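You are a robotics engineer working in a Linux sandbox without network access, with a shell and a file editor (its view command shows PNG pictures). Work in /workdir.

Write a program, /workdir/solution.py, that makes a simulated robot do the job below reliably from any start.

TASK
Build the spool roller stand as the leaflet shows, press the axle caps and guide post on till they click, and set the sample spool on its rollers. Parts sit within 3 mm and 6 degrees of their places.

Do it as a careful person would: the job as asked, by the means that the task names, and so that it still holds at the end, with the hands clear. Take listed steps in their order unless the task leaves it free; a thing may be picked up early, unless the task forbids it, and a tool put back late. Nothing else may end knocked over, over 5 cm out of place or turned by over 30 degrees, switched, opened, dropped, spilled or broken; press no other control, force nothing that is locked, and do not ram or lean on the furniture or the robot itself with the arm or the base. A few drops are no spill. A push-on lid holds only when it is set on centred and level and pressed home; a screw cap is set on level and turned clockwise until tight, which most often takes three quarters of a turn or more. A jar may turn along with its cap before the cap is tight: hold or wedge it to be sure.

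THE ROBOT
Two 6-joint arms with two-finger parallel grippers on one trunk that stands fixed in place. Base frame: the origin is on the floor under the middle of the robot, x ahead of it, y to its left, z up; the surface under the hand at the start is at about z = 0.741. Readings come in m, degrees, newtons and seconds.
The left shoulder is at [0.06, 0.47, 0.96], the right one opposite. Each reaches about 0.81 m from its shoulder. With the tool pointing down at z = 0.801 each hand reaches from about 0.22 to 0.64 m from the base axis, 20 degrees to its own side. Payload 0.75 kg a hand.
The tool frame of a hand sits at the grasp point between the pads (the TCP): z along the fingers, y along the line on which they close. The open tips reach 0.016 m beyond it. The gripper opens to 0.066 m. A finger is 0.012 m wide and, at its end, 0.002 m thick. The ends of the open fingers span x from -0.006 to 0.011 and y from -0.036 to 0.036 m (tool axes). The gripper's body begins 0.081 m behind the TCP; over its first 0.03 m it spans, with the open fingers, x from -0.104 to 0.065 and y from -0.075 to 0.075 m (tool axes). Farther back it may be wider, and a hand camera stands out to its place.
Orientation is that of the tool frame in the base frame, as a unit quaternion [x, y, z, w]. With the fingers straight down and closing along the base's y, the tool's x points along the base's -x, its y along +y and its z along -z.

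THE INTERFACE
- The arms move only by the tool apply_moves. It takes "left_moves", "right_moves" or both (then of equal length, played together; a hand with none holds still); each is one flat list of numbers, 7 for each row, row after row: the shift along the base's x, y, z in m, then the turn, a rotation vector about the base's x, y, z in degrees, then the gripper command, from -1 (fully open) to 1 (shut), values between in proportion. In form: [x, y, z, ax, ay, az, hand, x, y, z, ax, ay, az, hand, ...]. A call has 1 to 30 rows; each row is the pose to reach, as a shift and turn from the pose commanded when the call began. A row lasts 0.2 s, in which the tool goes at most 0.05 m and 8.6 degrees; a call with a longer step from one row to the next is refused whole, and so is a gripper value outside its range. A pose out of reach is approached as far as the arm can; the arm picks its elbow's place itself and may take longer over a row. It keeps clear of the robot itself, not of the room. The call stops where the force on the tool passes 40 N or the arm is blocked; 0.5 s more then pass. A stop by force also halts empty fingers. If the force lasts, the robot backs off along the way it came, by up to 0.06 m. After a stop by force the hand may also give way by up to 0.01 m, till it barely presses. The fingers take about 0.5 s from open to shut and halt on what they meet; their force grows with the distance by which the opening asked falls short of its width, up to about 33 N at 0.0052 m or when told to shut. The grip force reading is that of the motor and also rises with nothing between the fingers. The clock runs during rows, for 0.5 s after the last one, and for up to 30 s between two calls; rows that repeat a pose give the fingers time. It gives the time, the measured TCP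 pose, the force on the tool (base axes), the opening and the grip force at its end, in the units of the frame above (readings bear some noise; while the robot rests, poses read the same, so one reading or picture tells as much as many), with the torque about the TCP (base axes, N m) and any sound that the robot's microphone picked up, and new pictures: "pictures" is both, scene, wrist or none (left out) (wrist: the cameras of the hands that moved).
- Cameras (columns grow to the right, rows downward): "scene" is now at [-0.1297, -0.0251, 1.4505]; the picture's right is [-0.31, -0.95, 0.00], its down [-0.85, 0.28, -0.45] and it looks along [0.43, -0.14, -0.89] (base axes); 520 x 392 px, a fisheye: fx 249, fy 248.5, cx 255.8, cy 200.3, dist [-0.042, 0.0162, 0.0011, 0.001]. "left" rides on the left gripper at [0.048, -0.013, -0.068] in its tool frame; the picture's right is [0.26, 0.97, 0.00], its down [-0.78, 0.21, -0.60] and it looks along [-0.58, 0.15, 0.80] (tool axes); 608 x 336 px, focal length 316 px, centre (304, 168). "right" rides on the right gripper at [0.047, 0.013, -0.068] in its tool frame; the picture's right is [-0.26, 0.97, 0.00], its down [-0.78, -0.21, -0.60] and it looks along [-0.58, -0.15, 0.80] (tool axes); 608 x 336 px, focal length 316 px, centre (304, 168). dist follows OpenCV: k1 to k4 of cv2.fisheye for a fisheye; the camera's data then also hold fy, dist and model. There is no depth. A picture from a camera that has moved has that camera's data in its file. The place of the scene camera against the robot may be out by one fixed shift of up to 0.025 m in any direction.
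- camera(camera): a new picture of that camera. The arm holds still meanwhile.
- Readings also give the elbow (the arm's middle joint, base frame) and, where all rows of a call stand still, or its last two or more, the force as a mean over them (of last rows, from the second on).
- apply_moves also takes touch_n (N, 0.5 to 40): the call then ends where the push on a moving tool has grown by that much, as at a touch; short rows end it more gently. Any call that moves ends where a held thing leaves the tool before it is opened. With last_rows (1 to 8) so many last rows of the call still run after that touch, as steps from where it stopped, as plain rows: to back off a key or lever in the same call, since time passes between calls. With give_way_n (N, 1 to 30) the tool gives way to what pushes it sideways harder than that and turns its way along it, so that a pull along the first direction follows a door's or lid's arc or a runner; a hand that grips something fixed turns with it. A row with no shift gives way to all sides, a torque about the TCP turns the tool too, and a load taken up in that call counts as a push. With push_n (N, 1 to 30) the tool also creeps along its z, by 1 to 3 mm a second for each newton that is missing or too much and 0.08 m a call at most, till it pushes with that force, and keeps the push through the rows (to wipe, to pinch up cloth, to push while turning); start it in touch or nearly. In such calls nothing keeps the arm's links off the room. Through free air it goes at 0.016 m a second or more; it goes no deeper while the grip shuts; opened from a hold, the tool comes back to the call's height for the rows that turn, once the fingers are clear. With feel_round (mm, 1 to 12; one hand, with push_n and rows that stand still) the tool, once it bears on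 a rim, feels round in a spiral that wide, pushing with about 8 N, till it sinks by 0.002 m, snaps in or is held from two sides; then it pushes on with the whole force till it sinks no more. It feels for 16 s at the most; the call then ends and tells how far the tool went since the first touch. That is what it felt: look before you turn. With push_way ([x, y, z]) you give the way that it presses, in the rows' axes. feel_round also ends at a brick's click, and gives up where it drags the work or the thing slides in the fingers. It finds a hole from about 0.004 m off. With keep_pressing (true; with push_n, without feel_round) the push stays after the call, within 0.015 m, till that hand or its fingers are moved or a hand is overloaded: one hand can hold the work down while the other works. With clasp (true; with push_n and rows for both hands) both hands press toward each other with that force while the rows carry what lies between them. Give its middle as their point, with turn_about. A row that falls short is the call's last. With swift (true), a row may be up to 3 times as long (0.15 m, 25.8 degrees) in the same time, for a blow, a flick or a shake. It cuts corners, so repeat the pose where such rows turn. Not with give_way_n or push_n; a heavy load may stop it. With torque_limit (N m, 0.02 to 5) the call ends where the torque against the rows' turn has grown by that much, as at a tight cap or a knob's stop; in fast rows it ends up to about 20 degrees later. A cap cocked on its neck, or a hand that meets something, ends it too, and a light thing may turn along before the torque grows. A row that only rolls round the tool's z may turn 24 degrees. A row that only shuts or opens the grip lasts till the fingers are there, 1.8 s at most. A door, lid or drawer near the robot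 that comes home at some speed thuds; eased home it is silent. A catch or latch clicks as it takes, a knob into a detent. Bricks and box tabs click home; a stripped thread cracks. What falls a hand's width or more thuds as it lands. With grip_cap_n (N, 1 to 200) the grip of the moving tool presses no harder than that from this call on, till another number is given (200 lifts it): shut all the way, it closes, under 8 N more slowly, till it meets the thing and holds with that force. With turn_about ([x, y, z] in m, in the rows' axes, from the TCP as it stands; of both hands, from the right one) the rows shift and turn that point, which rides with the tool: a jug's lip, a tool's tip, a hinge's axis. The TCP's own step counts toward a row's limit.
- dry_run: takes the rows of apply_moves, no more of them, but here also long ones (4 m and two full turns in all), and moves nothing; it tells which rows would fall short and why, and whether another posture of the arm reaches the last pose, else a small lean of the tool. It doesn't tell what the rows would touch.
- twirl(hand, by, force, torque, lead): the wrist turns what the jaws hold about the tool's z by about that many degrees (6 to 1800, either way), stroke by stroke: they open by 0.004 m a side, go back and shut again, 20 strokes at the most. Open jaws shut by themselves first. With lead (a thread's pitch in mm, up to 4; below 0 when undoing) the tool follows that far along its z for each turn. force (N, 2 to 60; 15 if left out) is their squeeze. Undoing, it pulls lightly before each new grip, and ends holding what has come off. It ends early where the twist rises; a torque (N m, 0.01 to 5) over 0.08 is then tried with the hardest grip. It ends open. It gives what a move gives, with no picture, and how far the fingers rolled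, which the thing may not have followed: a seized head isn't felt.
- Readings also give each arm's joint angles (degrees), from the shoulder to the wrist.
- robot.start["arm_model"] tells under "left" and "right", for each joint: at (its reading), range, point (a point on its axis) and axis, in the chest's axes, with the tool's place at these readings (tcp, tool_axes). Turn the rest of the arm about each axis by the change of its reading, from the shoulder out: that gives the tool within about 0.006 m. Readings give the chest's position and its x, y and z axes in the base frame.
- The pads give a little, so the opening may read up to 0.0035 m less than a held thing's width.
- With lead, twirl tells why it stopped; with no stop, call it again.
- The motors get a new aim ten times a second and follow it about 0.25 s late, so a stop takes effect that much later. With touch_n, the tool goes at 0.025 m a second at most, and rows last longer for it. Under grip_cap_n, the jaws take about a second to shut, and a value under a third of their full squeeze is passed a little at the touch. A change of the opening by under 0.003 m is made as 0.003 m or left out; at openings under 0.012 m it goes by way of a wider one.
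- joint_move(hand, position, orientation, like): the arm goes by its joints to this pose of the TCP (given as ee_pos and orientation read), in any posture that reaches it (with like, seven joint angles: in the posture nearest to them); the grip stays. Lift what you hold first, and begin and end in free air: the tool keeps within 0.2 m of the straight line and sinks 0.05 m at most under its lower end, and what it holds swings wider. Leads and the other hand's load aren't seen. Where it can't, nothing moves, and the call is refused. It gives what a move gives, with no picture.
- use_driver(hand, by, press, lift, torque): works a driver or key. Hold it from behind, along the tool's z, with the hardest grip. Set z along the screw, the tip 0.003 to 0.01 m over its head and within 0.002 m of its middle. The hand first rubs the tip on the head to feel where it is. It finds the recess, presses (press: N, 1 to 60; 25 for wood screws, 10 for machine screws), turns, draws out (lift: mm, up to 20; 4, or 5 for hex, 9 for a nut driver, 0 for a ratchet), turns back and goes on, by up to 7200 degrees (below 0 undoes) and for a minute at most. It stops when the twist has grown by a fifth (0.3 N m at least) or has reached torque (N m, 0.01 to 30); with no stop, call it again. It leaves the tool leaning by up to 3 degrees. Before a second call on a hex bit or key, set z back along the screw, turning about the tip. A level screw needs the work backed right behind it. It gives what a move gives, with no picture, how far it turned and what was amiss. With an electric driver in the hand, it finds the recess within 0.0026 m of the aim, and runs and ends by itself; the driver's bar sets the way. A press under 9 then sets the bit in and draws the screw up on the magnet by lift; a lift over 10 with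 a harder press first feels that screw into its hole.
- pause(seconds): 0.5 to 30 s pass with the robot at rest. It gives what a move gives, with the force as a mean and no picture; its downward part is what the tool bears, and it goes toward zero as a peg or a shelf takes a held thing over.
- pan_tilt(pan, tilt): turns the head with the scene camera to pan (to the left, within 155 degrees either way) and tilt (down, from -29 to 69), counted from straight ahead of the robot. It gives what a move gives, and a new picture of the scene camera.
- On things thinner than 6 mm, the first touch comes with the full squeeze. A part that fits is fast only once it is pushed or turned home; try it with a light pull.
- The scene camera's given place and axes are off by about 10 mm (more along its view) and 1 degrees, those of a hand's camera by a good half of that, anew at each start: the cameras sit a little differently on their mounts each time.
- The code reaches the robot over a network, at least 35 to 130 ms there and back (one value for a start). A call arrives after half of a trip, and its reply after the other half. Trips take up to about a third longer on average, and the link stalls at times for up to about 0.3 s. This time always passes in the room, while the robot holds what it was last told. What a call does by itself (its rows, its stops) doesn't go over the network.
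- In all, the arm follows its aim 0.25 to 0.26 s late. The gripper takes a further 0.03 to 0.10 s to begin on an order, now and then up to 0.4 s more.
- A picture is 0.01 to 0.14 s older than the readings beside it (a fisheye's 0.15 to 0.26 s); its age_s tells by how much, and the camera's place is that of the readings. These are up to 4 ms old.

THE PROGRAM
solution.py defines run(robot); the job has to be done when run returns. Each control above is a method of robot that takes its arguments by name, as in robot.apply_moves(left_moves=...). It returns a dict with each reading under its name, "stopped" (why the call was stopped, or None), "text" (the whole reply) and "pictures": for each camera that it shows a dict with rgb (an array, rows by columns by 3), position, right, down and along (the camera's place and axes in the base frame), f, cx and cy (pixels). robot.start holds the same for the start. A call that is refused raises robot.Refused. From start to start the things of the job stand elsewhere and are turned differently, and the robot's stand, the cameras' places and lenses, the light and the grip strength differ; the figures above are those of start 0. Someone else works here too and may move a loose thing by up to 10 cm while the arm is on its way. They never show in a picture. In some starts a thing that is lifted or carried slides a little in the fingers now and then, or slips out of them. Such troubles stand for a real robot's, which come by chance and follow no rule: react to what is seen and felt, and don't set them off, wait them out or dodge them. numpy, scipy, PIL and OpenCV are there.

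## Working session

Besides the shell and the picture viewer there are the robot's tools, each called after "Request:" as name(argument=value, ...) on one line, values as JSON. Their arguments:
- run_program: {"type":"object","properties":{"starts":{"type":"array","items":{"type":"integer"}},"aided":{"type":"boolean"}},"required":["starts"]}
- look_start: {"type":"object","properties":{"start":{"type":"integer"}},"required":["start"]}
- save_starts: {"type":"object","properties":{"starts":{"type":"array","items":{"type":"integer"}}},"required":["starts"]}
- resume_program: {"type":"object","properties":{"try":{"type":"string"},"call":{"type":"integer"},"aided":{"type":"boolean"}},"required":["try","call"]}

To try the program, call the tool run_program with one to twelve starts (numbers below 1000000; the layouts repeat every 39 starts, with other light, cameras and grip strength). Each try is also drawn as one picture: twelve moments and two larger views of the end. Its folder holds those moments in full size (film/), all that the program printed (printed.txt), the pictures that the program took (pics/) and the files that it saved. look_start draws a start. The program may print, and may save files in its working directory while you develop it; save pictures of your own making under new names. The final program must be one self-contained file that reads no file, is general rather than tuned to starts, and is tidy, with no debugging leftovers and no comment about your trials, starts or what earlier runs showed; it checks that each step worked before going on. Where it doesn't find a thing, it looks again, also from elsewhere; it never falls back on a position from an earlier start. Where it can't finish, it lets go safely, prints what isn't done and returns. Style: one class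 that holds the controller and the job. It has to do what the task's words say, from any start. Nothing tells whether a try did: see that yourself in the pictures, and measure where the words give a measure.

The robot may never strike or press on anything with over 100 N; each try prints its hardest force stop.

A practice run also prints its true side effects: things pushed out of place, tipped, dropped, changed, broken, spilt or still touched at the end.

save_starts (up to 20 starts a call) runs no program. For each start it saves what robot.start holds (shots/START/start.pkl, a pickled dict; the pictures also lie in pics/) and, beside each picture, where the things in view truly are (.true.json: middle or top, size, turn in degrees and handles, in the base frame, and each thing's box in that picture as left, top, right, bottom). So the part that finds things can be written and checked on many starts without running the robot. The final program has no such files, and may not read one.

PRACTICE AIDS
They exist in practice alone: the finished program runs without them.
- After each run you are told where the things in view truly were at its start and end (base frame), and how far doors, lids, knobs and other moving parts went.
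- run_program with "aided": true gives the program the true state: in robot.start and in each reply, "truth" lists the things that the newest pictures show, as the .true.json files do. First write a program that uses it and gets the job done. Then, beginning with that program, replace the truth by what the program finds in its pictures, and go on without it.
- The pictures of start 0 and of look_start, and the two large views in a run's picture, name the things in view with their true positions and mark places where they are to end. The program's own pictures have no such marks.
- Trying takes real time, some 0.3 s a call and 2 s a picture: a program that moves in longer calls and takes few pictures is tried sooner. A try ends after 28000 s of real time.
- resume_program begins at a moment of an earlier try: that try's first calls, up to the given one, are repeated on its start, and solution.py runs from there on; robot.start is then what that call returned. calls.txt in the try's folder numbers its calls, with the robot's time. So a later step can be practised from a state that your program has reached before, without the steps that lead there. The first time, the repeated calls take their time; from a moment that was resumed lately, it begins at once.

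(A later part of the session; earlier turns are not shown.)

```bash
cd /workdir && cat src/74_handle.py
```

```text
    # ------------------------------------------------------------ handling

    def recheck(self, thing, views, prior=IN_PLACE):
        """Corrects a thing's pose from fresh views. Returns the fit, or None if the thing is not about there.

        Glints and shadows can hold a fit fast, so a poor one is begun again from poses round about.
        """
        count = 50 if thing.kind.shape.radius < 60 * MM else 4
        jolts = np.random.default_rng(0).normal(size=(count, 6)) @ inv(np.linalg.cholesky(prior))
        best = self.match(thing, views, thing.pose, prior, (8, 5, 3, 2))
        for start in [[(24, 16, 12, 8, 5, 3, 2)]] + [[(5, 3, 2), jolt] for jolt in jolts]:
            if best.support > 0.75 or best.shown < 5:
                break
            found = self.match(thing, views, thing.pose, prior, *start)
            if found.support > best.support + 0.04 and found.shown > 15:
                best = found
        if best.support > 0.5 and best.shown > 15:
            self.shift(thing, best.pose)
            return best
        return None

    def tie(self, view, thing):
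        """Corrects the place of a view's camera by a thing that it should show; tells whether it does."""
        known = thing.pose
        found = self.recheck(thing, [view])
        view.camera = known @ inv(thing.pose) @ view.camera
        self.shift(thing, known)
        return bool(found)

    def pick_station(self, thing, *gone):
        return make_station(thing.kind, thing.pose @ thing.kind.alike, LIFT, self.table,
                            self.bodies(thing, *gone) + self.fence)

    def table_station(self, thing, T):
        return make_station(thing.kind, T @ thing.kind.alike, LIFT, self.table, self.bodies(thing) + self.fence)

    def stand(self, stage, base):
        """The bodies of the stand on a base at this pose once so many steps are done, and all other bodies."""
        built = [(BASE.shape, base)] + [(step.kind.shape, base @ step.seat) for step in STEPS[:stage]]
        return built, self.bodies(self.base, *self.parts[:stage]) + self.fence

    def seat_station(self, number, base):
        """Where a step's part is let go, on a base at this pose."""
        step, (built, around) = STEPS[number], self.stand(number + 1, base)
        return make_station(step.kind, base @ pose(step.way * step.short) @ step.seat @ step.kind.freedom,
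                            base[:3, :3] @ step.way * (step.depth + RUN_UP - step.short), self.table, around, built[:-1])

    def backing(self, number, base, pusher):
        """How the other hand holds the base against a pusher's hand, or None. The stronger both are, the cheaper."""
        step, side = STEPS[number], HANDS[pusher == 'left']
        plan = choose_touch(side, step.holds, base, sum(self.stand(number + 1, base), []), self.table)
        if plan:
            line = apply(base, step.seat[:3, 3]), base[:3, :3] @ step.way
            plan.strength = min(strength(pusher, *line), strength(side, *line) + TABLE_GRIP)
            plan.cost += (26 / plan.strength) ** 5
        return plan

    def pressing(self, number, base, ratchets):
        """The best hand and grip for pressing a step's part home, and one of the ratchets if there are any; or None."""
        plans, obstacles = [], sum(self.stand(max(number, self.done) + 1, base), [])
        for (side, other), grip in product((HANDS, HANDS[::-1]), STEPS[number].presses):
            plan = choose_touch(side, [grip], base, obstacles, self.table)
            if plan:
                plan.ratchet = choose_touch(other, ratchets, base, obstacles, self.table,
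                                            [body for T in plan.way for body in hand_bodies(T, grip.opening)])
                plan.cost += plan.ratchet.cost if plan.ratchet else 0
                if plan.ratchet or not ratchets:
                    plans.append(plan)
        return min(plans, key=lambda plan: plan.cost, default=None)

    def step_station(self, number, base):
        """A step's seat, with the cost of holding the base added where it has to be held."""
        station = self.seat_station(number, base)
        for costs, side in zip(station.costs, HANDS if STEPS[number].holds else ()):
            backing = self.backing(number, base, side)
            costs += backing.cost if backing else np.inf
        return station

    def approach(self, arm, tool):
        """Goes in along the fingers from just behind a tool pose."""
        arm.engaged = True
        self.glide(arm, tool @ pose(-Z * 18 * MM), within=1.2 * MM)
        self.glide(arm, tool @ pose(-Z * 2 * MM), stride=9 * MM)
        self.glide(arm, tool, within=0.7 * MM)

    def close_on(self, arm, thing, grip):
        self.approach(arm, thing.pose @ grip.tool)
        self.set_fingers(arm, 0)
        if not -4 * MM < arm.width - grip.width < 2 * MM:
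            self.release(arm)
            raise RuntimeError(f'the fingers missed the {thing.kind.name}')

    def seize(self, thing, target):
        """Takes hold of a thing with a grip that also serves the target station; returns the arm and the pose there."""
        for _ in range(4):
            if thing.lost:
                self.refind(thing)
            plan = choose_grip(self.pick_station(thing), target)
            if not plan:
                break
            arm = self.arms[plan.side]
            self.shift(thing, plan.poses[0])
            self.park(self.other(arm))
            self.set_fingers(arm, plan.grip.opening)
            self.travel(arm, thing.pose @ plan.grip.tool @ BACK_OFF)
            view = self.look(arm)
            for member in filter(None, (thing.on, thing)):
                if not self.recheck(member, [view]):
                    self.refind(member)
                    break
            else:
                if norm(gap(plan.poses[0], thing.pose)[:3]) < 8 * MM:
                    self.close_on(arm, thing, plan.grip)
                    arm.load, arm.grip, arm.source, thing.on = thing, plan.grip, (thing.pose, thing.on), None
                    return arm, plan.poses[1]
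        raise RuntimeError(f'the {thing.kind.name} cannot be gripped')

    def lift(self, arm):
        self.glide(arm, pose(Z * 4 * MM) @ arm.pose, free=False)
        self.glide(arm, pose(LIFT - Z * 4 * MM) @ arm.pose, free=False)

    def gauge(self, thing, views, prior):
        """Corrects a thing's pose by one view after the other; tells whether any of them shows it."""
        seen = False
        for view in views:
            found = self.recheck(thing, [view], prior)
            if found:
                seen, prior = True, inv(inv(prior + found.information) + inv(BETWEEN_HANDS))
        return seen

    def inspect(self, arm, views):
        """Measures how the load really lies in the fingers; tells whether the views show it."""
        thing = arm.load
        if arm.width < arm.grip.width - 4 * MM:
            raise RuntimeError(f'the {thing.kind.name} slipped out of the fingers')
        prior = certainty((1.5, 0.5, 1.5, 2, 5, 1.5), thing.pose, arm.pose @ pose(FINGERTIPS))
        return bool(self.recheck(thing, views, prior) or self.gauge(thing, views, prior))

    def holding_at(self, arm, T):
        """The tool pose that brings the load to a pose."""
        return T @ inv(arm.load.pose) @ arm.pose

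    def release(self, arm):
        """Lets go of whatever the fingers hold or bear on, and draws them back."""
        self.ease_off()
        arm.load = None
        if arm.width > 2 * MM:
            self.set_fingers(arm, min(OPEN, round(arm.width / MM + 9)))
        self.glide(arm, arm.pose @ BACK_OFF, stride=16 * MM)
        arm.engaged = False

    def set_down(self, arm, T, on=None):
        """Puts the load down on the table or on a rack."""
        thing = arm.load
        self.travel(arm, self.holding_at(arm, pose(LIFT) @ T))
        self.inspect(arm, [self.look(arm)])
        self.glide(arm, self.holding_at(arm, pose(Z * (15 if on else 4) * MM) @ T), within=MM)
        self.glide(arm, self.holding_at(arm, pose(-Z * MM) @ T), stride=6 * MM, free=False)
        self.release(arm)
        self.shift(thing, T)
        thing.on = on

    def move_to_spot(self, thing, T):
        """Sets a thing down elsewhere on the table."""
        arm, goal = self.seize(thing, self.table_station(thing, T))
        self.lift(arm)
        self.set_down(arm, goal)
        self.confirm(thing)

    def confirm(self, thing):
        """Looks whether a thing on the table is where it should be, and else searches for it."""
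        if thing.lost or not self.recheck(thing, [self.view_of(thing.pose[:3, 3], 0.13 + thing.kind.shape.radius)], ON_TABLE):
            self.refind(thing)

    def line_up(self, arm, step, seat):
        """Hovers the load before its seat and measures both with the cameras of both hands."""
        tool = self.holding_at(arm, self.base.pose @ seat)
        way, sight = self.base.pose[:3, :3] @ step.way, tool[:3, :3] @ (FINGERTIPS - arm.mount[:3, 3])
        hover = pose(way * (step.depth + RUN_UP)) @ tool
        self.travel(arm, hover @ BACK_OFF)
        wide = self.look(arm)
        self.glide(arm, hover)
        second = self.view_of(apply(arm.load.pose, step.nose) - way * RUN_UP,
                              0.16 + step.kind.shape.radius, np.cross(way, sight),
                              hand_bodies(tool, OPEN) + hand_bodies(tool @ BACK_OFF, OPEN))
        own = self.look(arm)
        if not self.gauge(self.base, [second, wide, own], IN_PLACE):
            raise RuntimeError('the base does not show where it should be')
        seen = self.inspect(arm, [own] + [second] * self.tie(second, self.base))
        if not seen or step.kind is AXLE and abs(arm.load.pose[:3, 0] @ arm.pose[:3, 2]) > 5.5 * DEG:
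            raise RuntimeError(f'the {step.kind.name} lies askew in the fingers')

    def hold_base(self, backing):
        """Grips the base and presses it onto the table; returns the arm that does."""
        arm = self.arms[backing.side]
        self.reach_for(arm, backing.grip)
        self.close_on(arm, self.base, backing.grip)
        arm.stay = arm.q
        self.brace(arm, -Z * HOLD_DOWN)
        return arm

    def reach_for(self, arm, grip):
        """Brings an empty hand before a grip on the stand, and sees from there just where the stand is."""
        self.set_fingers(arm, grip.opening)
        self.travel(arm, self.base.pose @ grip.tool @ BACK_OFF)
        if not self.recheck(self.base, [self.look(arm)]):
            raise RuntimeError('the base does not show where it should be')

    def brace(self, arm, force):
        """Has a hand that rests on the stand bear on it with a force."""
        arm.push = wrench(force)
        self.hop(arm, self.command(arm, arm.stay, 0))

    def feed(self, arm, goals, way, limit, helper=None):
        """Pushes the hand in against a way out, toward a pose or till a snap; returns how far it stays short.

        The soft arm would swerve if it were just sent beyond what stops it. So slow going is turned
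        into a push straight along the way, up to a limit in newtons. Stuck there, it tries the goals in turn.
        """
        def miss():
            given = apply(helper.pose - forward(helper.side, helper.stay), FINGERTIPS) * [1, 1, 0] if helper else 0
            return apply(arm.pose - goal, FINGERTIPS) - given

        force, stride, trim, snaps, least, stalls = 0, MM, np.zeros(3), self.snaps, np.inf, 0
        while True:
            goal = goals[stalls % len(goals)]
            if helper:
                self.brace(helper, 0.6 * force * way - Z * HOLD_DOWN)
            before, arm.push = miss(), wrench(-way * force)
            shift = apply(arm.pose - goal, FINGERTIPS) - before + way * (before @ way - stride) + trim
            self.drive(arm, inverse(arm.side, pose(shift) @ goal), free=False)
            short, gain = miss() @ way, (before - miss()) @ way
            print('dbg feed', round(force), (self.base.pose[:3, :3].T @ miss() / MM).round(1))
            least, stalls = (short, 0) if short < least - 0.5 * MM else (least, stalls + (force >= limit))
            if short < 0 or self.snaps > snaps or stalls > 2 * len(goals) - 2 or norm(miss() - way * short) > 12 * MM:
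                return short
            trim = np.clip(trim - 0.3 * (miss() - way * short), -3 * MM, 3 * MM)
            force = np.clip(force + np.clip(2 - gain / MM, -3, 2), 0, limit)
            stride = np.clip(gain, 0.5 * MM, 2 * MM)

    def ratchet(self, arm):
        """Draws a far bearing onto the axle by its play in the pocket; tells whether the fingers caught it."""
        opening = arm.opening
        self.set_fingers(arm, 4)
        caught = arm.width > 8 * MM
        self.set_fingers(arm, opening)
        self.brace(arm, arm.push[:3])
        return caught

    def squeeze(self, arm, grip, helper):
        """Shuts the fingers like a vice, till a snap or till they get no further; returns the way that is left.

        The hand follows as they close. They can push an axle through one tight bearing, but not through
        two at once, so they take turns with the helper's ratchet.
        """
        snaps, out, clamp, stalls = self.snaps, np.inf, 0, 0
        while (self.snaps == snaps or clamp < 12) and out > -6 * MM and stalls < (4 if out > -MM else 2):
            before, hardest = arm.width, arm.opening < arm.width / MM - 10.5
            if not hardest:
                self.set_fingers(arm, arm.opening - 3.2)
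            elif helper and not self.ratchet(helper):
                break
            clamp, out = self.reply[arm.side + '_grip_force'], arm.width - grip.shut
            self.drive(arm, inverse(arm.side, self.base.pose @ grip.at(out)), free=False)
            stalls = stalls + hardest if before - arm.width < 0.25 * MM else 0
            print('dbg vice', 'r' * int(hardest), round(clamp), round(out / MM, 1))
        arm.push = wrench(-Z * 6)
        self.drive(arm, inverse(arm.side, pose(-Z * 1.5 * MM) @ arm.pose), free=False)
        self.set_fingers(arm, arm.width / MM - 2.5)
        return max(out + 2 * MM, 0)

    def press_home(self, number, out, ratchets=()):
        """Presses a step's part, which stands so far out of its seat, all the way in."""
        step, plan = STEPS[number], self.pressing(number, self.base.pose, ratchets)
        if not plan:
            raise RuntimeError(f'no hand can press the {step.kind.name} home')
        arm, grip = self.arms[plan.side], plan.grip
        helper = plan.ratchet and self.other(arm)
        self.park(arm if helper else self.other(arm))
        if helper:
            self.reach_for(helper, plan.ratchet.grip)
            self.approach(helper, self.base.pose @ plan.ratchet.grip.tool)
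            helper.stay, way = helper.q, self.base.pose[:3, :3] @ step.way
            self.brace(helper, 16 * np.cross(way, np.cross(helper.pose[:3, 2], way)))
        self.reach_for(arm, grip)
        if step.kind is POST:
            self.approach(arm, self.base.pose @ pose(Z * out) @ grip.tool)
            self.feed(arm, [self.base.pose @ at(z=-12) @ grip.tool], Z, 32)
            left = 0
        else:
            self.approach(arm, self.base.pose @ grip.at(min(out, (OPEN - 3) * MM - grip.shut)))
            left = self.squeeze(arm, grip, helper)
        self.parts[number].pose[:3, 3] = apply(self.base.pose, step.seat[:3, 3] + step.way * left)
        self.release(arm)
        if helper:
            self.release(helper)

    def ease_off(self):
        """Takes the push off both hands where they are."""
        holds = [(arm, arm.q, arm.push) for arm in self.arms.values() if arm.push.any()]
        for share, (arm, q, push) in product((0.8, 0.6, 0.4, 0.2, 0), holds):
            arm.push = push * share
            self.drive(arm, q, free=False)

    def advance(self, arm, step, seat, out, **how):
        """Moves the load till it is so far out of its seat; tells whether it got about there."""
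        T = self.base.pose @ pose(step.way * out) @ seat
        self.glide(arm, self.holding_at(arm, T), focus=apply(T, step.nose), **how)
        return (inv(self.base.pose) @ arm.load.pose - seat)[:3, 3] @ step.way < max(out + 3.5 * MM, step.short + 5 * MM)

    def offer(self, arm, step, seat):
        """Brings the load's nose exactly before the mouth of its seat."""
        self.advance(arm, step, seat, step.depth + RUN_UP - 2 * MM, within=1.2 * MM)
        self.advance(arm, step, seat, step.depth + 2 * MM, stride=3 * MM, within=0.7 * MM)

    def slip_in(self, arm, number, seat):
        """Puts a load that needs no force into its seat and lets go; tells whether it went in.

        Where it comes to stand on the rim, it is slid a little to each side.
        """
        step = STEPS[number]
        asides = [pose(2.2 * MM * np.cross(step.way, axis)) for axis in (0 * X, Y, -Y, X + Z, -X - Z)]
        self.offer(arm, step, seat)
        for out in np.linspace(step.depth, step.short - MM, 5)[1:]:
            aside = next((T for T in asides if self.advance(arm, step, T @ seat, out, free=False)), None)
            if aside is None:
                self.advance(arm, step, seat, step.depth + RUN_UP, stride=4 * MM, free=False)
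                return False
            seat = aside @ seat
        arm.load.on = self.base
        self.release(arm)
        return True

    def thread(self, arm, number, seat):
        """Pushes an axle through the near bearing and the roller, and lets go; tells whether it found the bore.

        The other hand holds the base. Where the axle sticks, it is twisted a little to and fro.
        """
        step, known = STEPS[number], self.base.pose
        backing = self.backing(number, known, arm.side)
        if not backing:
            raise RuntimeError('no hand can hold the base')
        helper = self.hold_base(backing)
        self.shift(self.base, known)
        self.recheck(self.base, [self.look(arm)], SLID)
        way, home = self.base.pose[:3, :3] @ step.way, self.base.pose @ seat
        if not arm.load.on:
            self.offer(arm, step, seat)
            if self.feed(arm, [self.holding_at(arm, pose(way * (step.depth - 5 * MM)) @ home)], way, 5, helper) < 2.5 * MM:
                arm.load.on = self.base
        entered = bool(arm.load.on)
        if entered:
            goal = pose(way * step.short) @ home
            twists = [self.holding_at(arm, goal @ at(turn=X * angle)) for angle in (0, 7, 0, -7)]
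            arm.load.pose = pose(way * self.feed(arm, twists, way, backing.strength, helper)) @ goal
            arm.load = None
            self.release(arm)
        else:
            self.ease_off()
            self.advance(arm, step, seat, step.depth + RUN_UP, stride=4 * MM, free=False)
        self.release(helper)
        return entered

    def put_in(self, number):
        """Fetches a step's part and brings it into its seat; where it snags, measures anew and tries again."""
        step, thing = STEPS[number], self.parts[number]
        begun = step.kind is AXLE and thing.on is self.base
        arm, goal = self.seize(thing, self.step_station(number, self.base.pose))
        seat = pose(step.seat[:3, 3], twist(inv(self.base.pose) @ goal)[3:])
        if begun:
            thing.on = self.base
        else:
            self.lift(arm)
        for _ in range(3):
            if not begun:
                self.line_up(arm, step, seat)
            if (self.thread if step.kind is AXLE else self.slip_in)(arm, number, seat):
                return
        raise RuntimeError(f'the {step.kind.name} does not go in')

    def seating(self, number):
        """Sees how far a step's part stands out of its seat. Infinite if it is not in line with it."""
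        step, thing = STEPS[number], self.parts[number]
        tail = -0.6 * step.nose
        if thing.on is self.base and self.lies_in(thing, self.base, inv(self.base.pose) @ thing.pose, tail):
            T = inv(self.base.pose) @ thing.pose
            offset, askew = apply(T - step.seat, tail), norm(np.cross(T[:3, 0], X))
            print('seat', number, (offset / MM).round(1), round(askew / DEG, 1))
            if norm(np.cross(offset, step.way)) < (7 if step.presses else 2.7) * MM and askew < 12 * DEG:
                return offset @ step.way
        return np.inf
```

```bash
cd /workdir && cat src/72_look.py; cat tools/feas3.py tools/feas4.py tools/hook.py tools/resume.py tools/ed.py build.sh
```

```text
    # ------------------------------------------------------------ what lies where

    def add(self, kind, T=np.eye(4), on=None):
        """Notes a thing, along with what a rack of its kind holds. It counts as lost until it is seen."""
        thing = Record(number=len(self.things), kind=kind, pose=T, on=on, lost=on is None, pressed=False, snapped=False)
        self.things.append(thing)
        for rider, offset in kind.holds:
            self.add(rider, T @ offset, thing)
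        return thing

    def family(self, thing):
        return [thing] + [rider for rider in self.things if rider.on is thing]

    def shift(self, thing, T):
        change = nudge(twist(T)) @ inv(thing.pose)
        for member in self.family(thing):
            member.pose = change @ member.pose

    def group(self, thing):
        """The shapes of a thing and of what lies on it, with their poses in its frame."""
        return [(member.kind.shape, inv(thing.pose) @ member.pose) for member in self.family(thing)]

    def bodies(self, *but):
        """Shape and pose of every thing whose place is known, but for these and what lies on them."""
        return [(thing.kind.shape, thing.pose) for thing in self.things
                if not (thing.on or thing).lost and thing not in but and not (thing.on and thing.on in but)]

    def hand(self, arm):
        return hand_bodies(arm.pose, round(arm.width / MM))

    # ------------------------------------------------------------ looking

    def look(self, arm):
        picture = self.robot.camera(camera=arm.side)['pictures'][arm.side]
        view = make_view(picture['rgb'], arm.pose @ arm.mount, picture['f'], (picture['cx'] - 0.5, picture['cy'] - 0.5))
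        view.fingers, view.q, view.hand = finger_shape(round(arm.width / MM, 1)), arm.q, self.hand(self.other(arm))
        view.hidden = grown(render(view, [(view.fingers, arm.pose)]), 3)
        return view

    def match(self, thing, views, guess, prior, reaches=(16, 12, 8, 5, 3, 2), jolt=np.zeros(6)):
        """Fits a thing and what lies on it to views, with everything else in the way."""
        sights = [(view, self.group(thing), self.bodies(thing) + view.hand) for view in views]
        return fit(sights, guess, prior, reaches, jolt)

    def viewpoints(self, arm, point, distance):
        """Tool poses whose camera sees a point between the fingertips from about so far, and their costs."""
        eye = frame(arm.mount[:3, 3], FINGERTIPS - arm.mount[:3, 3], Y)
        tools, costs = [], []
        for tilt, scale in product((8, 22, 36, 50, 60), (1, 1.25, 1.6, 2.1, 2.8)):
            eyes = turns(Z, 12)[:, None] @ at(turn=Y * (180 - tilt)) @ pose(-Z * distance * scale) @ turns(Z, 12)
            tools.append(pose(point) @ eyes.reshape(-1, 4, 4) @ inv(eye))
            costs.append(0.5 * strain(arm.side, tools[-1]) + ((tilt - 25) / 40) ** 2 + 2 * (scale - 1))
        return np.vstack(tools), np.concatenate(costs)

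    def go_first(self, arm, point, tools, costs, obstacles=()):
        """Travels to the cheapest viewpoint with room around it and a free line of sight; tells whether it did."""
        solid = self.bodies() + self.fence + self.hand(self.other(arm)) + list(obstacles)
        screens = [(shape, inv(T)) for shape, T in solid if not touches(shape, apply(inv(T), [point]), 10 * MM)]
        for T in tools[np.argsort(costs)[:min(400, np.isfinite(costs).sum())]]:
            eye = apply(T, arm.mount[:3, 3])
            if (all(cast(shape, apply(U, eye), apply(U, [point])) > 1 for shape, U in screens)
                    and is_clear(arm.side, T, OPEN, solid, self.table, 25 * MM) and self.route(arm, T)):
                self.travel(arm, T)
                self.set_fingers(arm, OPEN)
                return True
        return False

    def view_of(self, point, distance, along=np.zeros(3), obstacles=()):
        """A view of a point by whichever free hand gets the better one, if possible along this line."""
        options = []
        for arm in [arm for arm in self.arms.values() if not arm.load]:
            tools, costs = self.viewpoints(arm, point, distance)
            costs += 0.1 * norm(inverse(arm.side, tools) - arm.q, axis=1)
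            costs -= 6 * abs(unit((tools @ arm.mount)[:, :3, 3] - point) @ unit(along))
            options.append((arm, tools, costs))
        for arm, tools, costs in sorted(options, key=lambda option: option[2].min()):
            if not self.other(arm).load:
                self.park(self.other(arm))
            if self.go_first(arm, point, tools, costs, obstacles):
                return self.look(arm)
        raise RuntimeError('no camera gets a view of the place')

    def overviews(self):
        """Views from high up: the middle of the table first, then its sides, then all from other angles."""
        for toward, y in product((Z, Z + 0.5 * Y, Z - 0.5 * Y), (0.14, -0.14, 0.42, -0.42)):
            yield self.view_of(np.array([0.42 - 0.1 * abs(y), y, self.table]), 0.42, toward)

    def sightings(self, thing, view, prior=ON_TABLE, rests=1):
        """The fits of a thing to the patches of its colour in a view, the most convincing first."""
        guesses = detect(view, thing.kind, self.group(thing), thing.kind.rests[:rests], self.table,
                         self.bodies(thing) + view.hand)
        guesses = [guess for guess in guesses
                   if not any(touches(shape, apply(inv(T), [guess.pose[:3, 3]]), MM) for shape, T in self.fence)]
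        fits = []
        for guess in guesses[:9]:
            found = self.match(thing, [view], guess.pose, prior)
            found.merit = found.support * found.shown ** 0.25 * guess.overlap ** 0.5
            if found.support > 0.5 and found.shown > 12:
                fits.append(found)
        return sorted(fits, key=lambda found: -found.merit)

    def find(self, thing, views, rests=1):
        """Looks for a thing in views, and takes a sighting for true once a second, closer view bears it out."""
        thing.on, thing.lost, tried = None, True, []
        for view in views:
            for sighting in self.sightings(thing, view, rests=rests):
                point = sighting.pose[:3, 3]
                if sum(norm(point - other) < 15 * MM for other in tried) > 3 * (sighting.support > 0.8):
                    continue
                tried.append(point)
                closer = self.view_of(point, 0.13 + 1.2 * thing.kind.shape.radius, view.camera[:3, 3] - point)
                fits = [self.match(thing, [closer], sighting.pose, ON_TABLE), *self.sightings(thing, closer, rests=rests)]
                for found in sorted(fits, key=lambda found: -found.support * found.shown ** 0.25):
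                    if found.support > 0.6 and found.shown > 15 and norm(found.pose[:3, 3] - point) < 15 * MM:
                        self.shift(thing, found.pose)
                        thing.lost = False
                        return
        raise RuntimeError(f'the {thing.kind.name} is nowhere to be seen')

    def empty_seats(self, kind):
        """The free seats for a kind of part, on the racks and on the base."""
        seats = [(rack, seat) for rack in self.things for held, seat in rack.kind.holds if held is kind]
        seats += [(self.base, step.seat) for step in STEPS if step.kind is kind]
        return [(holder, seat) for holder, seat in seats
                if all(norm((rider.pose - holder.pose @ seat)[:3, 3]) > 8 * MM for rider in self.family(holder))]

    def lies_in(self, thing, holder, seat, focus=0 * X):
        """Looks at a seat from two sides or more. If the thing is about there, notes just how it lies."""
        outward, views = X * np.sign(apply(seat, focus)[0]), []
        thing.on, thing.pose = holder, holder.pose @ seat
        slack = certainty((8 if thing.kind is AXLE else 2, 2, 2, 4, 4, 4), thing.pose, thing.pose)
        for toward in Y + 0.6 * outward, -Y + 0.6 * outward, outward:
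            view = self.view_of(apply(thing.pose, focus), 0.15 + thing.kind.shape.radius,
                                holder.pose[:3, :3] @ (Z + 0.8 * toward))
            if not (self.tie(view, holder) if views else self.recheck(holder, [view])):
                raise RuntimeError(f'the {holder.kind.name} does not show where it should be')
            views.append(view)
            if len(views) > 1 and self.recheck(thing, views[-2:], slack):
                thing.lost = False
                return True
        thing.on, thing.lost = None, True
        return False

    def refind(self, thing):
        """Looks for a thing that is not where it was: in the seats below it, around that place, then everywhere."""
        thing.on, thing.lost = None, True
        point = np.r_[thing.pose[:2, 3], self.table]
        for holder, seat in self.empty_seats(thing.kind):
            if norm((holder.pose @ seat)[:2, 3] - point[:2]) < 40 * MM and self.lies_in(thing, holder, seat):
                return
        nearby = (self.view_of(point, 0.3, toward) for toward in (Z, Z - 0.6 * X))
        self.find(thing, (view for views in (nearby, self.overviews()) for view in views), rests=None)

    def calibrate_camera(self, arm):
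        """Finds how the camera sits on the hand from its pictures of the fingers."""
        sights = []
        for opening in 20, 44, OPEN:
            self.set_fingers(arm, opening)
            view = self.look(arm)
            view.camera, view.hidden = arm.mount, np.zeros_like(view.hidden)
            sights.append((view, [(view.fingers, np.eye(4))], []))
        found = fit(sights, np.eye(4), certainty((5, 5, 5, 0.6, 0.6, 0.6)), (50, 40, 30, 20, 12, 8, 4, 2, 2))
        arm.mount = inv(found.pose) @ arm.mount

    def circle_base(self, arm, distance, height, count):
        """Sees the base from postures as unlike as can be, with the fingertips above a height."""
        self.park(self.other(arm))
        point, seen = self.base.pose[:3, 3], []
        tools, costs = self.viewpoints(arm, point, distance)
        costs[(tools[:, 2, 3] < self.table + height) | (tools[:, 2, 2] > -0.65)] = np.inf
        joints, novelty = inverse(arm.side, tools) * [2, 2, 2, 1, 2, 0.5], np.full(len(tools), 2.0)
        for _ in range(count):
            if self.go_first(arm, point, tools, costs - 2 * novelty):
                novelty = np.minimum(novelty, norm(joints - arm.q * [2, 2, 2, 1, 2, 0.5], axis=1))
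                for found in self.sightings(self.base, self.look(arm), ANYHOW)[:1]:
                    if found.support > 0.8:
                        seen.append(Record(arm=arm, reading=arm.q - arm.offset, base=inv(arm.pose) @ found.pose,
                                           information=found.information))
        return seen

    def calibrate_arms(self, distance, height, count):
        """Finds the joints' offsets and the table's height that make all views of the base agree."""
        for _ in range(3):
            seen = [sight for arm in self.arms.values() for sight in self.circle_base(arm, distance, height, count)]
            if len(seen) >= count:
                offsets, sureness, base, misfit = solve_offsets(list(self.arms.values()), seen)
                if misfit < 2.5 * MM:
                    for arm, offset, sure in zip(self.arms.values(), offsets, sureness):
                        arm.offset, arm.sureness = offset, sure
                    for thing in self.things:
                        thing.pose = pose(Z * (base[2, 3] - self.table)) @ thing.pose
                    self.table = base[2, 3]
                    self.shift(self.base, base)
                    self.read(self.reply)
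                    return
            self.find_base()
        raise RuntimeError('the views of the base do not agree')

    def find_base(self):
        for view in self.overviews():
            for found in self.sightings(self.base, view, ANYHOW):
                if found.support > 0.8 and found.shown > 100:
                    self.shift(self.base, found.pose)
                    self.base.lost = False
                    return
        raise RuntimeError('the base is nowhere to be seen')

    def survey(self):
        """Calibrates cameras and arms, and finds the whole kit."""
        for arm in self.arms.values():
            self.anchor(arm)
            self.park(arm)
            self.calibrate_camera(arm)
        self.base = self.add(BASE)
        self.find_base()
        self.calibrate_arms(0.29, 0.19, 6)
        views = tee(self.overviews(), 5)
        axle_rack, bearing_rack = self.add(AXLE_RACK), self.add(BEARING_RACK)
        self.find(axle_rack, views[0])
        self.find(bearing_rack, views[1])
        behind = frame(Z * self.table + self.base.pose[:3, 3] * [1, 1, 0], Z,
                       np.cross(Z, axle_rack.pose[:3, 3] - bearing_rack.pose[:3, 3]))
        depth = max(apply(inv(behind) @ T, shape.corners)[:, 1].max() for shape, T in self.bodies())
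        self.fence = [(LEAFLET, behind @ pose(Y * (depth + 5 * MM)))]
        for kind, stream in zip((POST, CAP, CAP), views[2:]):
            self.find(self.add(kind), stream)
        for cap in self.things[-2:]:
            if cap.pose[:3, 0] @ behind[:3, 0] < 0:
                cap.pose = cap.pose @ at(turn=Z * 180)
        self.outline = np.vstack([apply(T, shape.corners) for shape, T in self.bodies()])
        for step in STEPS:
            self.parts.append(next(thing for thing in self.things if thing.kind is step.kind and thing not in self.parts))

_m=__name__; __name__='x'; exec(open('/workdir/tools/feas.py').read())
def builder(s):
    th,z=layout(s); b=Builder(Record(start=pickle.load(open(f'/workdir/shots/{s}/start.pkl','rb')))); b.table=z; b.things=th
    for t in th: t.lost=False; t.number=t.name
    b.base=[t for t in th if t.kind is BASE][0]; br,ar=[[t for t in th if t.kind is k][0] for k in (BEARING_RACK,AXLE_RACK)]
    behind=frame(Z*z+b.base.pose[:3,3]*[1,1,0],Z,np.cross(Z,ar.pose[:3,3]-br.pose[:3,3]))
    b.fence=[(LEAFLET,behind@pose(Y*(max(apply(inv(behind)@T,sh.corners)[:,1].max() for sh,T in b.bodies())+.005)))]
    b.outline=np.vstack([apply(T,sh.corners) for sh,T in b.bodies()])
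    for st in STEPS: b.parts.append(next(t for t in th if t.kind is st.kind and not any(t is p for p in b.parts)))
    return b
def where(B): return f'({B[0,3]:.2f},{B[1,3]:.2f},{twist(B)[5]/DEG:.0f})'
def report(b,B,ns=range(12)):
    o=''
    for n in ns:
        pk=b.pick_station(b.parts[n],b.base,*b.parts[:n]); l=choose_grip(pk); p=choose_grip(b.step_station(n,B),pk)
        o+=' X' if not l else ' -' if not p else f' {p.side[0]}{p.cost-l.cost:.0f}'
        if STEPS[n].presses: p=b.pressing(n,B,n<8); o+='/-' if not p else f'/{p.side[0]}{p.cost:.0f}'
    k=[b.backing(n,B,'right',STEPS[n].holds) for n in (6,7)]
    return where(B)+o+' F'+str([round(x.strength) if x else 0 for x in k])
if _m=='__main__':
    for s in map(int,sys.argv[1:]):
        b=builder(s); t0=time.time(); B=b.best_spot(range(12)); print(s,f'{time.time()-t0:.0f}s',where(b.base.pose),None if B is None else report(b,B),flush=True)
_n=__name__; __name__='x'; exec(open('/workdir/tools/feas3.py').read())
def report(b,B,ns):
    o=''
    for n in ns:
        pk=b.pick_station(b.parts[n],b.base,*b.parts[:n]); l=choose_grip(pk); p=choose_grip(b.step_station(n,B),pk)
        o+=' X' if not l else ' -' if not p else f' {p.side[0]}{p.cost-l.cost:.0f}'
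        if STEPS[n].presses: p=b.pressing(n,B,STEPS[n].ratchets); o+='/-' if not p else f'/{p.cost:.0f}'
    return (where(B)+o).replace('0.','.').replace('l0','l').replace('r0','r').replace('/0','')
if _n=='__main__':
  for s in map(int,sys.argv[1:]):
    b=builder(s); t0=time.time(); o=''
    while b.done<12:
        for end in range(12,b.done,-1):
            B=b.best_spot(range(b.done,end))
            if B is not None: break
        else: o+=f' NO{b.done}'; B=b.base.pose; end=b.done+1
        o+=' '+report(b,B,range(max(b.done,5),min(end+1,12))); b.shift(b.base,B)
        for n in range(b.done,end): b.parts[n].on=b.base; b.parts[n].pose=B@STEPS[n].seat
        b.done=end
    print(s,f'{time.time()-t0:.0f}s',o,flush=True)


# ======== DEV HOOK
import pickle, time, traceback, sys
np.set_printoptions(precision=2, suppress=True, linewidth=200)
U6 = np.repeat([MM, DEG], 3)
TN = {'roller stand base': BASE, 'bearing rack': BEARING_RACK, 'axle rack': AXLE_RACK, 'filament guide post': POST, 'black axle cap': CAP,
      'blue bearing': BEARING, 'flanged roller': ROLLER, 'steel axle': AXLE, 'small sample spool': SPOOL}
EV = []; CALLS = []; FITS = []; DRV = []; LAST = Record(truth=None, t=0)
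def ev(*a): EV.append(f'{len(CALLS):4d} {LAST.t:6.1f} ' + ' '.join(str(x) for x in a))
class Tap:
    def __init__(s, r): s.r = r; s.start = LAST.start; s.Refused = r.Refused
    def __getattr__(s, n):
        def f(**k):
            try: r = getattr(s.r, n)(**k)
            except s.Refused as e: CALLS.append((n, None, str(e))); ev('REFUSED', e); raise
            CALLS.append((n, None, r)); LAST.t = r.get('time', LAST.t)
            if n == 'camera': tr = r.get('truth'); LAST.truth = tr['things'] if isinstance(tr, dict) else tr
            for l in r['text'].split('\n'):
                if not l.startswith('stops so far') and any(w in l.lower() for w in ('sound', 'click', 'thud', 'reach', 'stop', 'heard', 'clear')): ev('TEXT', l[:200])
            return r
        return f
def terr(kind, T):
    c = [t for t in LAST.truth or [] if TN.get(t['name']) is kind]
    if not c: return ''
    t = min(c, key=lambda t: norm(np.array(t['centre']) - T[:3, 3])); p = np.array(t['centre'])
    if kind in (BASE, BEARING_RACK, AXLE_RACK): p[2] = t['foot_top_z'][0]
    return f"err{((T[:3,3]-p)*1000).round(1)} yaw {np.arctan2(T[1,0],T[0,0])/DEG:.0f}/{t['yaw']} tilt {t['tilt']}"
STATES = {}
KINDS = {k.name: k for k in TN.values()}
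def snap(b):
    import io
    class P(pickle.Pickler):
        def persistent_id(s, o): return 'L' if o is LEAFLET else o.name if isinstance(o, Record) and hasattr(o, 'grips') else None
    f = io.BytesIO(); P(f).dump({k: v for k, v in vars(b).items() if k not in ('robot', 'reply', 'heard')}); return f.getvalue()
def unsnap(b, data):
    import io
    class P(pickle.Unpickler):
        def persistent_load(s, n): return LEAFLET if n == 'L' else KINDS[n]
    fresh = b.arms; vars(b).update(P(io.BytesIO(data)).load())
    for t in b.things: vars(t).setdefault('pressed', 0); vars(t).setdefault('snapped', False)
    for h in HANDS: b.arms[h].push = np.zeros(6); vars(b.arms[h]).update({k: v for k, v in vars(fresh[h]).items() if k not in vars(b.arms[h])})
def instrument():
    m0, d0, l0 = Builder.match, Builder.drive, Builder.look
    def look(s, arm):
        v = l0(s, arm); v.call = len(CALLS) - 1; v.side = arm.side; v.tool = arm.pose; v.width = arm.width; return v
    def match(s, thing, views, guess, *a, **k):
        f = m0(s, thing, views, guess, *a, **k); who = sys._getframe(1).f_code.co_name
        if len(a) > 2: return f
        FITS.append(dict(n=thing.number, views=[(v.call, v.side, v.camera, v.tool, v.width) for v in views], guess=guess, pose=f.pose, a=a, k=k, table=s.table, hands={h: (x.pose, x.width) for h, x in s.arms.items()},
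                         things=[(t.kind.name, t.pose, t.on.number if t.on else None, t.lost) for t in s.things]))
        ev('fit' if who != 'sightings' else 'sfit', len(FITS) - 1, who, thing.kind.name, f'{f.support:.2f}/{f.shown:.0f}', 'd', (gap(guess, f.pose) / U6).round(1), terr(thing.kind, f.pose)); return f
    def drive(s, a, q, free=True):
        q0 = a.q; d0(s, a, q, free); h = a.side
        DRV.append((len(CALLS), h, free, q0, q, a.q, np.c_[a.bias, a.drag], a.push.copy(), a.aim + a.offset, sys._getframe(2).f_code.co_name, s.reply[h + '_contact_force'], a.width))
    r0 = Builder.recheck
    def recheck(s, thing, views, *a):
        g, n, k = thing.pose, len(EV), len(FITS); f = r0(s, thing, views, *a); del EV[n:], FITS[k + 1:]
        if f: FITS[k]['pose'] = f.pose
        ev('fit', k, sys._getframe(1).f_code.co_name[:4], thing.kind.name, *([f'{f.support:.2f}/{f.shown:.0f}', 'd', (gap(g, f.pose) / U6).round(1), terr(thing.kind, f.pose)] if f else ['NONE'])); return f
    Builder.recheck = recheck
    Builder.match, Builder.drive, Builder.look = match, drive, look
    def wrap(n):
        f0 = getattr(Builder, n)
        def f(s, *a, **k):
            if n == 'press_home': STATES.setdefault(f'p{a[0]}', (len(CALLS), snap(s)))
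            if n == 'mount': STATES.setdefault(a[0], (len(CALLS), snap(s)))
            ev('>', n, *[x.kind.name if hasattr(x, 'kind') else x.side if hasattr(x, 'side') else x for x in a if isinstance(x, (Record, int, float)) and not hasattr(x, 'tool')]); r = f0(s, *a, **k)
            if n == 'close_on': ev('width', round(a[0].width*1000,1), 'grasp err', (twist(inv(a[1].pose @ a[2].tool) @ a[0].pose) / U6).round(1))
            if n == 'calibrate_arms': ev('cal', s.table, *[x.offset / DEG for x in s.arms.values()], terr(BASE, s.base.pose))
            return r
        setattr(Builder, n, f)
    for n in WRAP:
        if hasattr(Builder, n): wrap(n)
WRAP = 'find refind calibrate_arms seize close_on release mount free_hands move_to_spot press_home tamp line_up verify recover stage_base'.split()
def dump():
    open('ev.txt', 'w').write('\n'.join(EV) + '\n')
    pickle.dump(dict(calls=CALLS, fits=FITS, drv=DRV, states=STATES, start=LAST.start), open('log.pkl', 'wb'))
_print = print
def print(*a):
    ev('PRINT', *a)
    if not str(a[0]).startswith(('short', 'seat', 'dbg')): _print(*a) if len(sys.argv) > 99 or str(a[0]).startswith(("EXC", "trouble", "Not")) or a[1:2] == ("calls",) else 0
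_run = run
def run(robot):
    instrument(); LAST.start = robot.start; t0 = time.time()
    if 'RESUME' in globals():
        Builder.prepare = lambda b: unsnap(b, RESUME)
        LAST.start = dict(robot.pause(seconds=0.5), pictures={h: robot.camera(camera=h)['pictures'][h] for h in HANDS})
    try: _run(Tap(robot))
    except Exception as e: print('EXC', repr(e), [f'{x.name}:{x.lineno}' for x in traceback.extract_tb(e.__traceback__) if x.name != 'f'][2:])
    finally: print(len(CALLS), 'calls', sum(c[0] == 'camera' for c in CALLS), 'pics', LAST.t, 's; real', round(time.time() - t0)); dump()
# resume.py RUN step [extra.py]: builds a solution.py that carries on from that step
import sys,glob,pickle,os
d=sorted(glob.glob(f'/workdir/runs/{sys.argv[1]}*'),key=len)[0]; L=pickle.load(open(d+'/log.pkl','rb')); k=sys.argv[2]; n,data=L['states'][int(k) if k.isdigit() else k]
last=int(open(d+'/calls.txt').read().split('\n')[-2].split()[0]); n=last-sum(not isinstance(c[2],str) for c in L['calls'][n:])
open('/tmp/res.py','w').write(f'\n\nRESUME = {data!r}\n'+''.join(open(f).read() for f in sys.argv[3:])); os.system('/workdir/build.sh /tmp/res.py'); print(os.path.basename(d),'call',n)
import glob,re
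def _find(a):
    F=[f for f in sorted(glob.glob('/workdir/src/*.py')) if a in open(f).read()]
    assert len(F)==1 and open(F[0]).read().count(a)==1,(F,a[:70]); return F[0],open(F[0]).read()
def sub(a,b):
    f,s=_find(a); open(f,'w').write(s.replace(a,b))
def fn(name,b):
    """replace a whole function or method (b may be empty or hold several)"""
    f,s=_find(f'def {name}('); m=re.search(rf'^( *)def {name}\(.*\n(?:(?:\1 .*)?\n)*',s,re.M); old=m.group(0); tail=old[len(old.rstrip('\n')):]
    open(f,'w').write(s.replace(old,b.strip('\n')+tail if b else ''))
def fsub(f,a,b):
    s=open(f).read(); assert a in s,a[:70]; open(f,'w').write(s.replace(a,b))
#!/bin/sh
cd /workdir; if [ "$1" = final ]; then cat src/[0-9]*.py > solution.py; else cat src/[0-9]*.py $1 tools/hook.py > solution.py; fi; python3 -c "import solution"; rm -rf __pycache__
```

```bash
cd /workdir && cat tools/feas.py | head -30; cat tools/top.py; ls shots/9 shots/9/pics; python3 -c "
import json;d=json.load(open('shots/9/pics/000_scene.true.json'));print(type(d), [ (t['name'],t.get('size')) for t in (d['things'] if isinstance(d,dict) else d)][:30]); print([k for k in d] if isinstance(d,dict) else '')"
python3 -c "
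import cv2,numpy as np
im=[cv2.imread(f'shots/{s}/pics/000_scene.png') for s in (9,18,20,21)]
cv2.imwrite('v/a.png',np.vstack([np.hstack(im[:2]),np.hstack(im[2:])]))"
```

```text
exec(open('/workdir/tools/dev.py').read())
sys.path.insert(0,'/workdir/tools'); from lay import things as truth
def layout(s):
    tr=truth(s); rng=np.random.default_rng(s); out=[]; z=[t for t in tr if t['name']=='roller stand base'][0]['foot_top_z'][0]
    for t in tr:
        k={'roller stand base':BASE,'bearing rack':BEARING_RACK,'axle rack':AXLE_RACK,'filament guide post':POST,'black axle cap':CAP}.get(t['name'])
        if k is None: continue
        T=pose([*t['centre'][:2],z],Z*(t['yaw']+180*(k is CAP))*DEG)@k.rests[0]
        out.append(Record(name=len(out),kind=k,pose=T,on=None)); p=out[-1]
        for kk,L in k.holds: out.append(Record(name=len(out),kind=kk,pose=T@L,on=p))
    br,ar=[[t for t in out if t.kind is k][0] for k in (BEARING_RACK,AXLE_RACK)]
    u=ar.pose[:3,3]-br.pose[:3,3]
    while sum(t.kind is CAP for t in out)<2:
        p=apply(br.pose,[rng.uniform(-.13,.13),rng.uniform(-.22,-.15),0]); T=pose(p,Z*(np.arctan2(u[1],u[0])+rng.uniform(-.6,.6)))@CAP.rests[0]
        if not any(collide(CAP.shape,T,t.kind.shape,t.pose,.03) for t in out): out.append(Record(name=len(out),kind=CAP,pose=T,on=None))
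    return out,z
if __name__=='__main__':
  for s in range(39):
    th,z=layout(s); t0=time.time(); o=f'{s:2d}'; left=list(th)
    for k in (BASE,BEARING,ROLLER,AXLE,CAP,POST,SPOOL):
        o+=' |'
        for t in [t for t in th if t.kind is k]:
            left.remove(t); p=choose_grip(HANDS,k,[make_station(t.pose,k.alike,LIFT[:3,3],[(x.kind.shape,x.pose) for x in left])],z)
            o+=' ----' if p is None else f' {p.side[0]}{p.cost:.1f}'
    print(o,f'{time.time()-t0:.1f}s')
_n=__name__; __name__='x'; exec(open('/workdir/tools/feas3.py').read())
ims=[]
for s in map(int,sys.argv[1:]):
    b=builder(s); im=np.full((230,420,3),255,np.uint8)
    px=lambda P: np.c_[210-P[:,1]*330,270-P[:,0]*330].astype(np.int32)
    cv2.polylines(im,[cv2.convexHull(px(b.outline))],True,(200,200,0))
    for sh,T in b.fence: cv2.fillConvexPoly(im,cv2.convexHull(px(apply(T,sh.corners))),(220,220,220))
    for t in sorted(b.things,key=lambda t:-t.kind.shape.radius):
        c={'base':(0,200,230),'axle cap':(0,0,0),'guide post':(0,0,255),'spool':(0,150,0),'axle':(0,120,255)}.get(t.kind.name,(200,0,150) if t.on else (150,150,150))
        cv2.fillConvexPoly(im,cv2.convexHull(px(apply(t.pose,t.kind.shape.corners))),c)
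    for x in (.3,.4,.5): cv2.circle(im,tuple(px(np.array([[x,0]]))[0].tolist()),2,(255,0,0),-1)
    cv2.putText(im,str(s),(5,15),0,.5,(0,0,0)); cv2.rectangle(im,(0,0),(419,229),(0,0,0)); ims.append(im)
cv2.imwrite('/workdir/v/a.png',np.vstack([np.hstack(ims[i:i+3]) for i in range(0,len(ims),3)]))
shots/9:
pics
start.pkl

shots/9/pics:
000_left.json
000_left.png
000_left.true.json
000_right.json
000_right.png
000_right.true.json
000_scene.json
000_scene.png
000_scene.true.json
<class 'dict'> [('roller stand base', [0.086, 0.16, 0.025]), ('blue bearing', [0.022, 0.022, 0.007]), ('blue bearing', [0.022, 0.022, 0.007]), ('blue bearing', [0.022, 0.022, 0.007]), ('blue bearing', [0.022, 0.022, 0.007]), ('flanged roller', [0.03, 0.03, 0.056]), ('flanged roller', [0.03, 0.03, 0.056]), ('steel axle', [0.017, 0.02, 0.112]), ('steel axle', [0.017, 0.02, 0.112]), ('small sample spool', [0.14, 0.14, 0.045]), ('black axle cap', [0.017, 0.02, 0.014]), ('black axle cap', [0.017, 0.02, 0.014]), ('filament guide post', [0.02, 0.012, 0.067]), ('bearing rack', [0.15, 0.26, 0.021]), ('axle rack', [0.15, 0.25, 0.019])]
['time_s', 'things']
```

View /workdir/v/a.png

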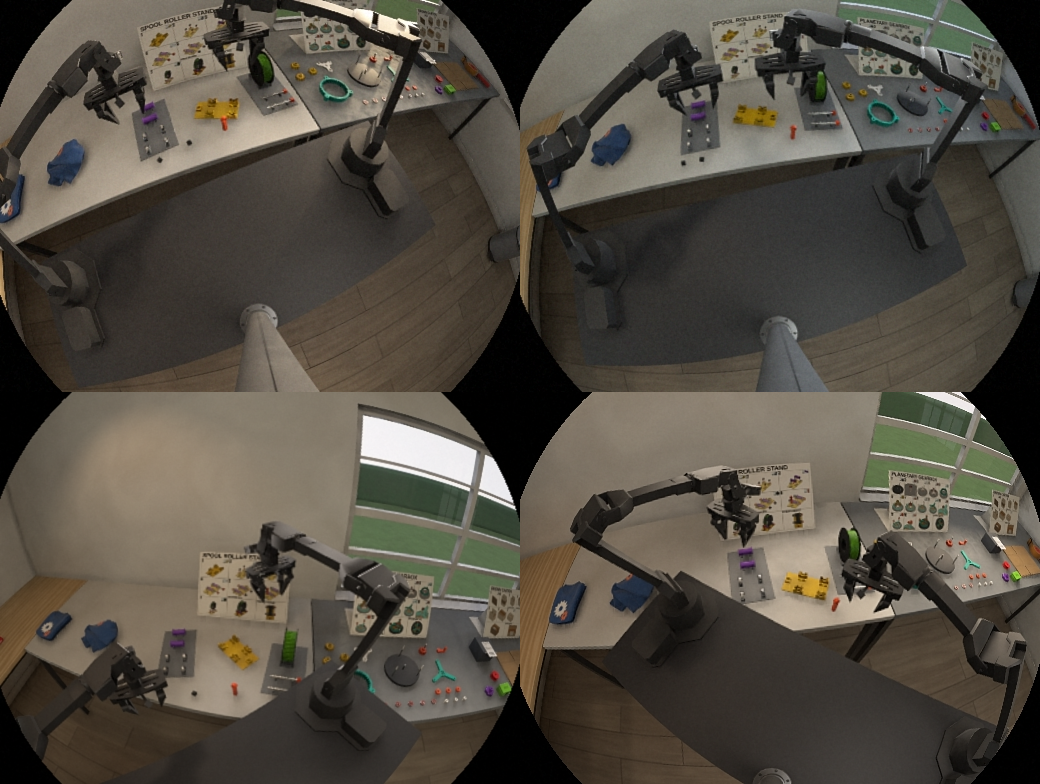

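```bash
cd /workdir && cp -r src /tmp/src_c10 && cat > tools/feas5.py <<'E'
_n=__name__; __name__='x'; exec(open('/workdir/tools/feas3.py').read())
def diag(b,n):
    pk=b.pick_station(b.parts[n],b.base,*b.parts[:n]); l=choose_grip(pk)
    spots=free_spots(BASE,b.outline,b.bodies(b.base),b.table,0.02,turns(Z,24)); R=[]
    for T in spots:
        if grip_costs(pk,b.seat_station(n,T)).min()-l.cost>6: continue
        p=choose_grip(b.seat_station(n,T),pk,limit=6+l.cost)
        if not p: continue
        k=b.backing(n,T,p.side); q=b.pressing(n,T,STEPS[n].ratchets)
        R.append((p.cost-l.cost,k.cost if k else 99,q.cost if q else 99 if b.pressing(n,T,()) else 199,T))
    R.sort(key=lambda r:max(r[0]+r[1],r[2])+.01*sum(r[:3]))
    return f'{len(spots)}/{len(R)} '+' '.join(f'{where(r[3])}{r[0]:.0f},{r[1]:.0f},{r[2]:.0f}' for r in R[:2])
if _n=='__main__':
  for s in map(int,sys.argv[1:]):
    b=builder(s); o=diag(b,6)
    for t in b.things:
        if t.kind in (CAP,POST): t.lost=True
    print(s,o,'| no small:',diag(b,6),flush=True)
E
(timeout 550 python3 tools/feas5.py 0 9 14 15 > /tmp/a.txt &  timeout 550 python3 tools/feas5.py 18 20 21 23 > /tmp/b.txt; wait); cat /tmp/a.txt /tmp/b.txt
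```

```text
0 986/322 (0.44,0.04,-75)3,13,1 (0.48,0.06,-75)2,19,3 | no small: 1304/533 (0.36,0.02,-105)0,1,1 (0.34,0.04,-90)0,1,0
9 1202/502 (0.46,-0.16,-15)1,7,2 (0.46,-0.14,-15)1,7,2 | no small: 1676/878 (0.40,-0.12,0)1,4,0 (0.40,-0.16,-15)0,5,1
14 1308/136 (0.46,0.06,-90)1,5,4 (0.44,-0.02,-75)0,11,3 | no small: 1830/382 (0.40,0.08,-105)1,1,2 (0.42,0.06,-105)1,1,3
15 718/264 (0.42,-0.06,-15)2,12,2 (0.42,-0.04,-15)2,14,0 | no small: 1212/605 (0.34,0.04,-105)0,1,0 (0.34,0.00,-105)0,1,1
18 1686/851 (0.40,-0.10,0)2,4,0 (0.40,-0.08,0)3,5,0 | no small: 1822/994 (0.40,-0.12,0)1,4,0 (0.40,-0.10,0)2,4,0
20 1158/643 (0.50,-0.34,120)0,99,99 (0.48,-0.36,120)0,99,99 | no small: 1526/967 (0.42,-0.16,-30)0,9,3 (0.36,-0.24,-45)0,6,99
21 788/13 (0.36,0.22,165)1,39,3 (0.34,0.20,180)0,22,99 | no small: 906/43 (0.34,0.18,-150)1,3,1 (0.32,0.20,-150)1,3,1
23 1718/507 (0.44,0.04,-75)0,13,6 (0.46,0.02,-75)0,16,1 | no small: 2198/847 (0.40,0.06,-105)0,1,2 (0.38,0.08,-105)1,1,1
```

```bash
cd /workdir && cat > tools/edge.py <<'E'
_n=__name__; __name__='x'; exec(open('/workdir/tools/feas3.py').read())
o=[]
for s in range(39):
    b=builder(s); p=pickle.load(open(f'/workdir/shots/{s}/start.pkl','rb'))['pictures']['scene']
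    br,ar=[[t for t in b.things if t.kind is k][0] for k in (BEARING_RACK,AXLE_RACK)]
    K=frame((br.pose[:3,3]+ar.pose[:3,3])/2,Z,np.cross(Z,ar.pose[:3,3]-br.pose[:3,3]))
    g=cv2.cvtColor(p['rgb'],cv2.COLOR_RGB2GRAY).astype(np.float32)
    def val(P):
        c=(apply(K,P)-p['position'])@np.array([p['right'],p['down'],p['along']]).T
        uv=cv2.fisheye.projectPoints(c[None],np.zeros(3),np.zeros(3),np.array([[p['f'],0,p['cx']],[0,p['fy'],p['cy']],[0,0,1.]]),np.array(p['dist'],float))[0].astype(np.float32)
        return cv2.remap(g,uv,None,cv2.INTER_LINEAR)[0]
    xs=np.linspace(-.3,.25,60); best=max((np.clip(np.log((val(np.c_[xs,y+a*xs+.006,0*xs])+5)/(val(np.c_[xs,y+a*xs-.006,0*xs])+5)),-.2,.4).mean(),y,a) for y in np.arange(-.34,-.15,.004) for a in np.arange(-.14,.141,.02))
    L=apply(inv(K),b.outline); m=(L[:,1]-best[1]-best[2]*L[:,0]).min()
    if best[0]>.2: o.append(f'{s}:{best[1]*1000:.0f},{best[2]:.2f},{m*1000:.0f}')
print(' '.join(o).replace('0.','.'))
E
python3 tools/edge.py
```

```text
0:-248,.08,56 1:-232,.02,15 2:-256,-.06,48 3:-268,-.04,32 4:-236,-.14,8 5:-236,-.04,33 6:-284,-.04,50 7:-252,-.02,45 8:-244,-.12,15 9:-236,-.06,46 10:-256,.12,27 11:-208,-.06,-19 12:-248,.02,13 13:-248,-.14,-13 14:-268,-.06,79 15:-224,.02,33 16:-244,.10,32 17:-224,-.04,4 18:-236,-.02,48 19:-244,.00,1 20:-240,.06,51 21:-232,.04,37 22:-292,-.04,66 23:-232,.04,8 24:-256,.06,76 25:-256,-.06,19 26:-248,-.02,21 27:-268,-.14,-1 28:-244,-.04,34 29:-264,-.06,12 30:-248,-.06,24 31:-272,.06,52 32:-248,.08,46 33:-236,.00,16 34:-276,.00,69 35:-280,.04,53 36:-216,.12,23 37:-228,.02,5 38:-280,.00,66
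```

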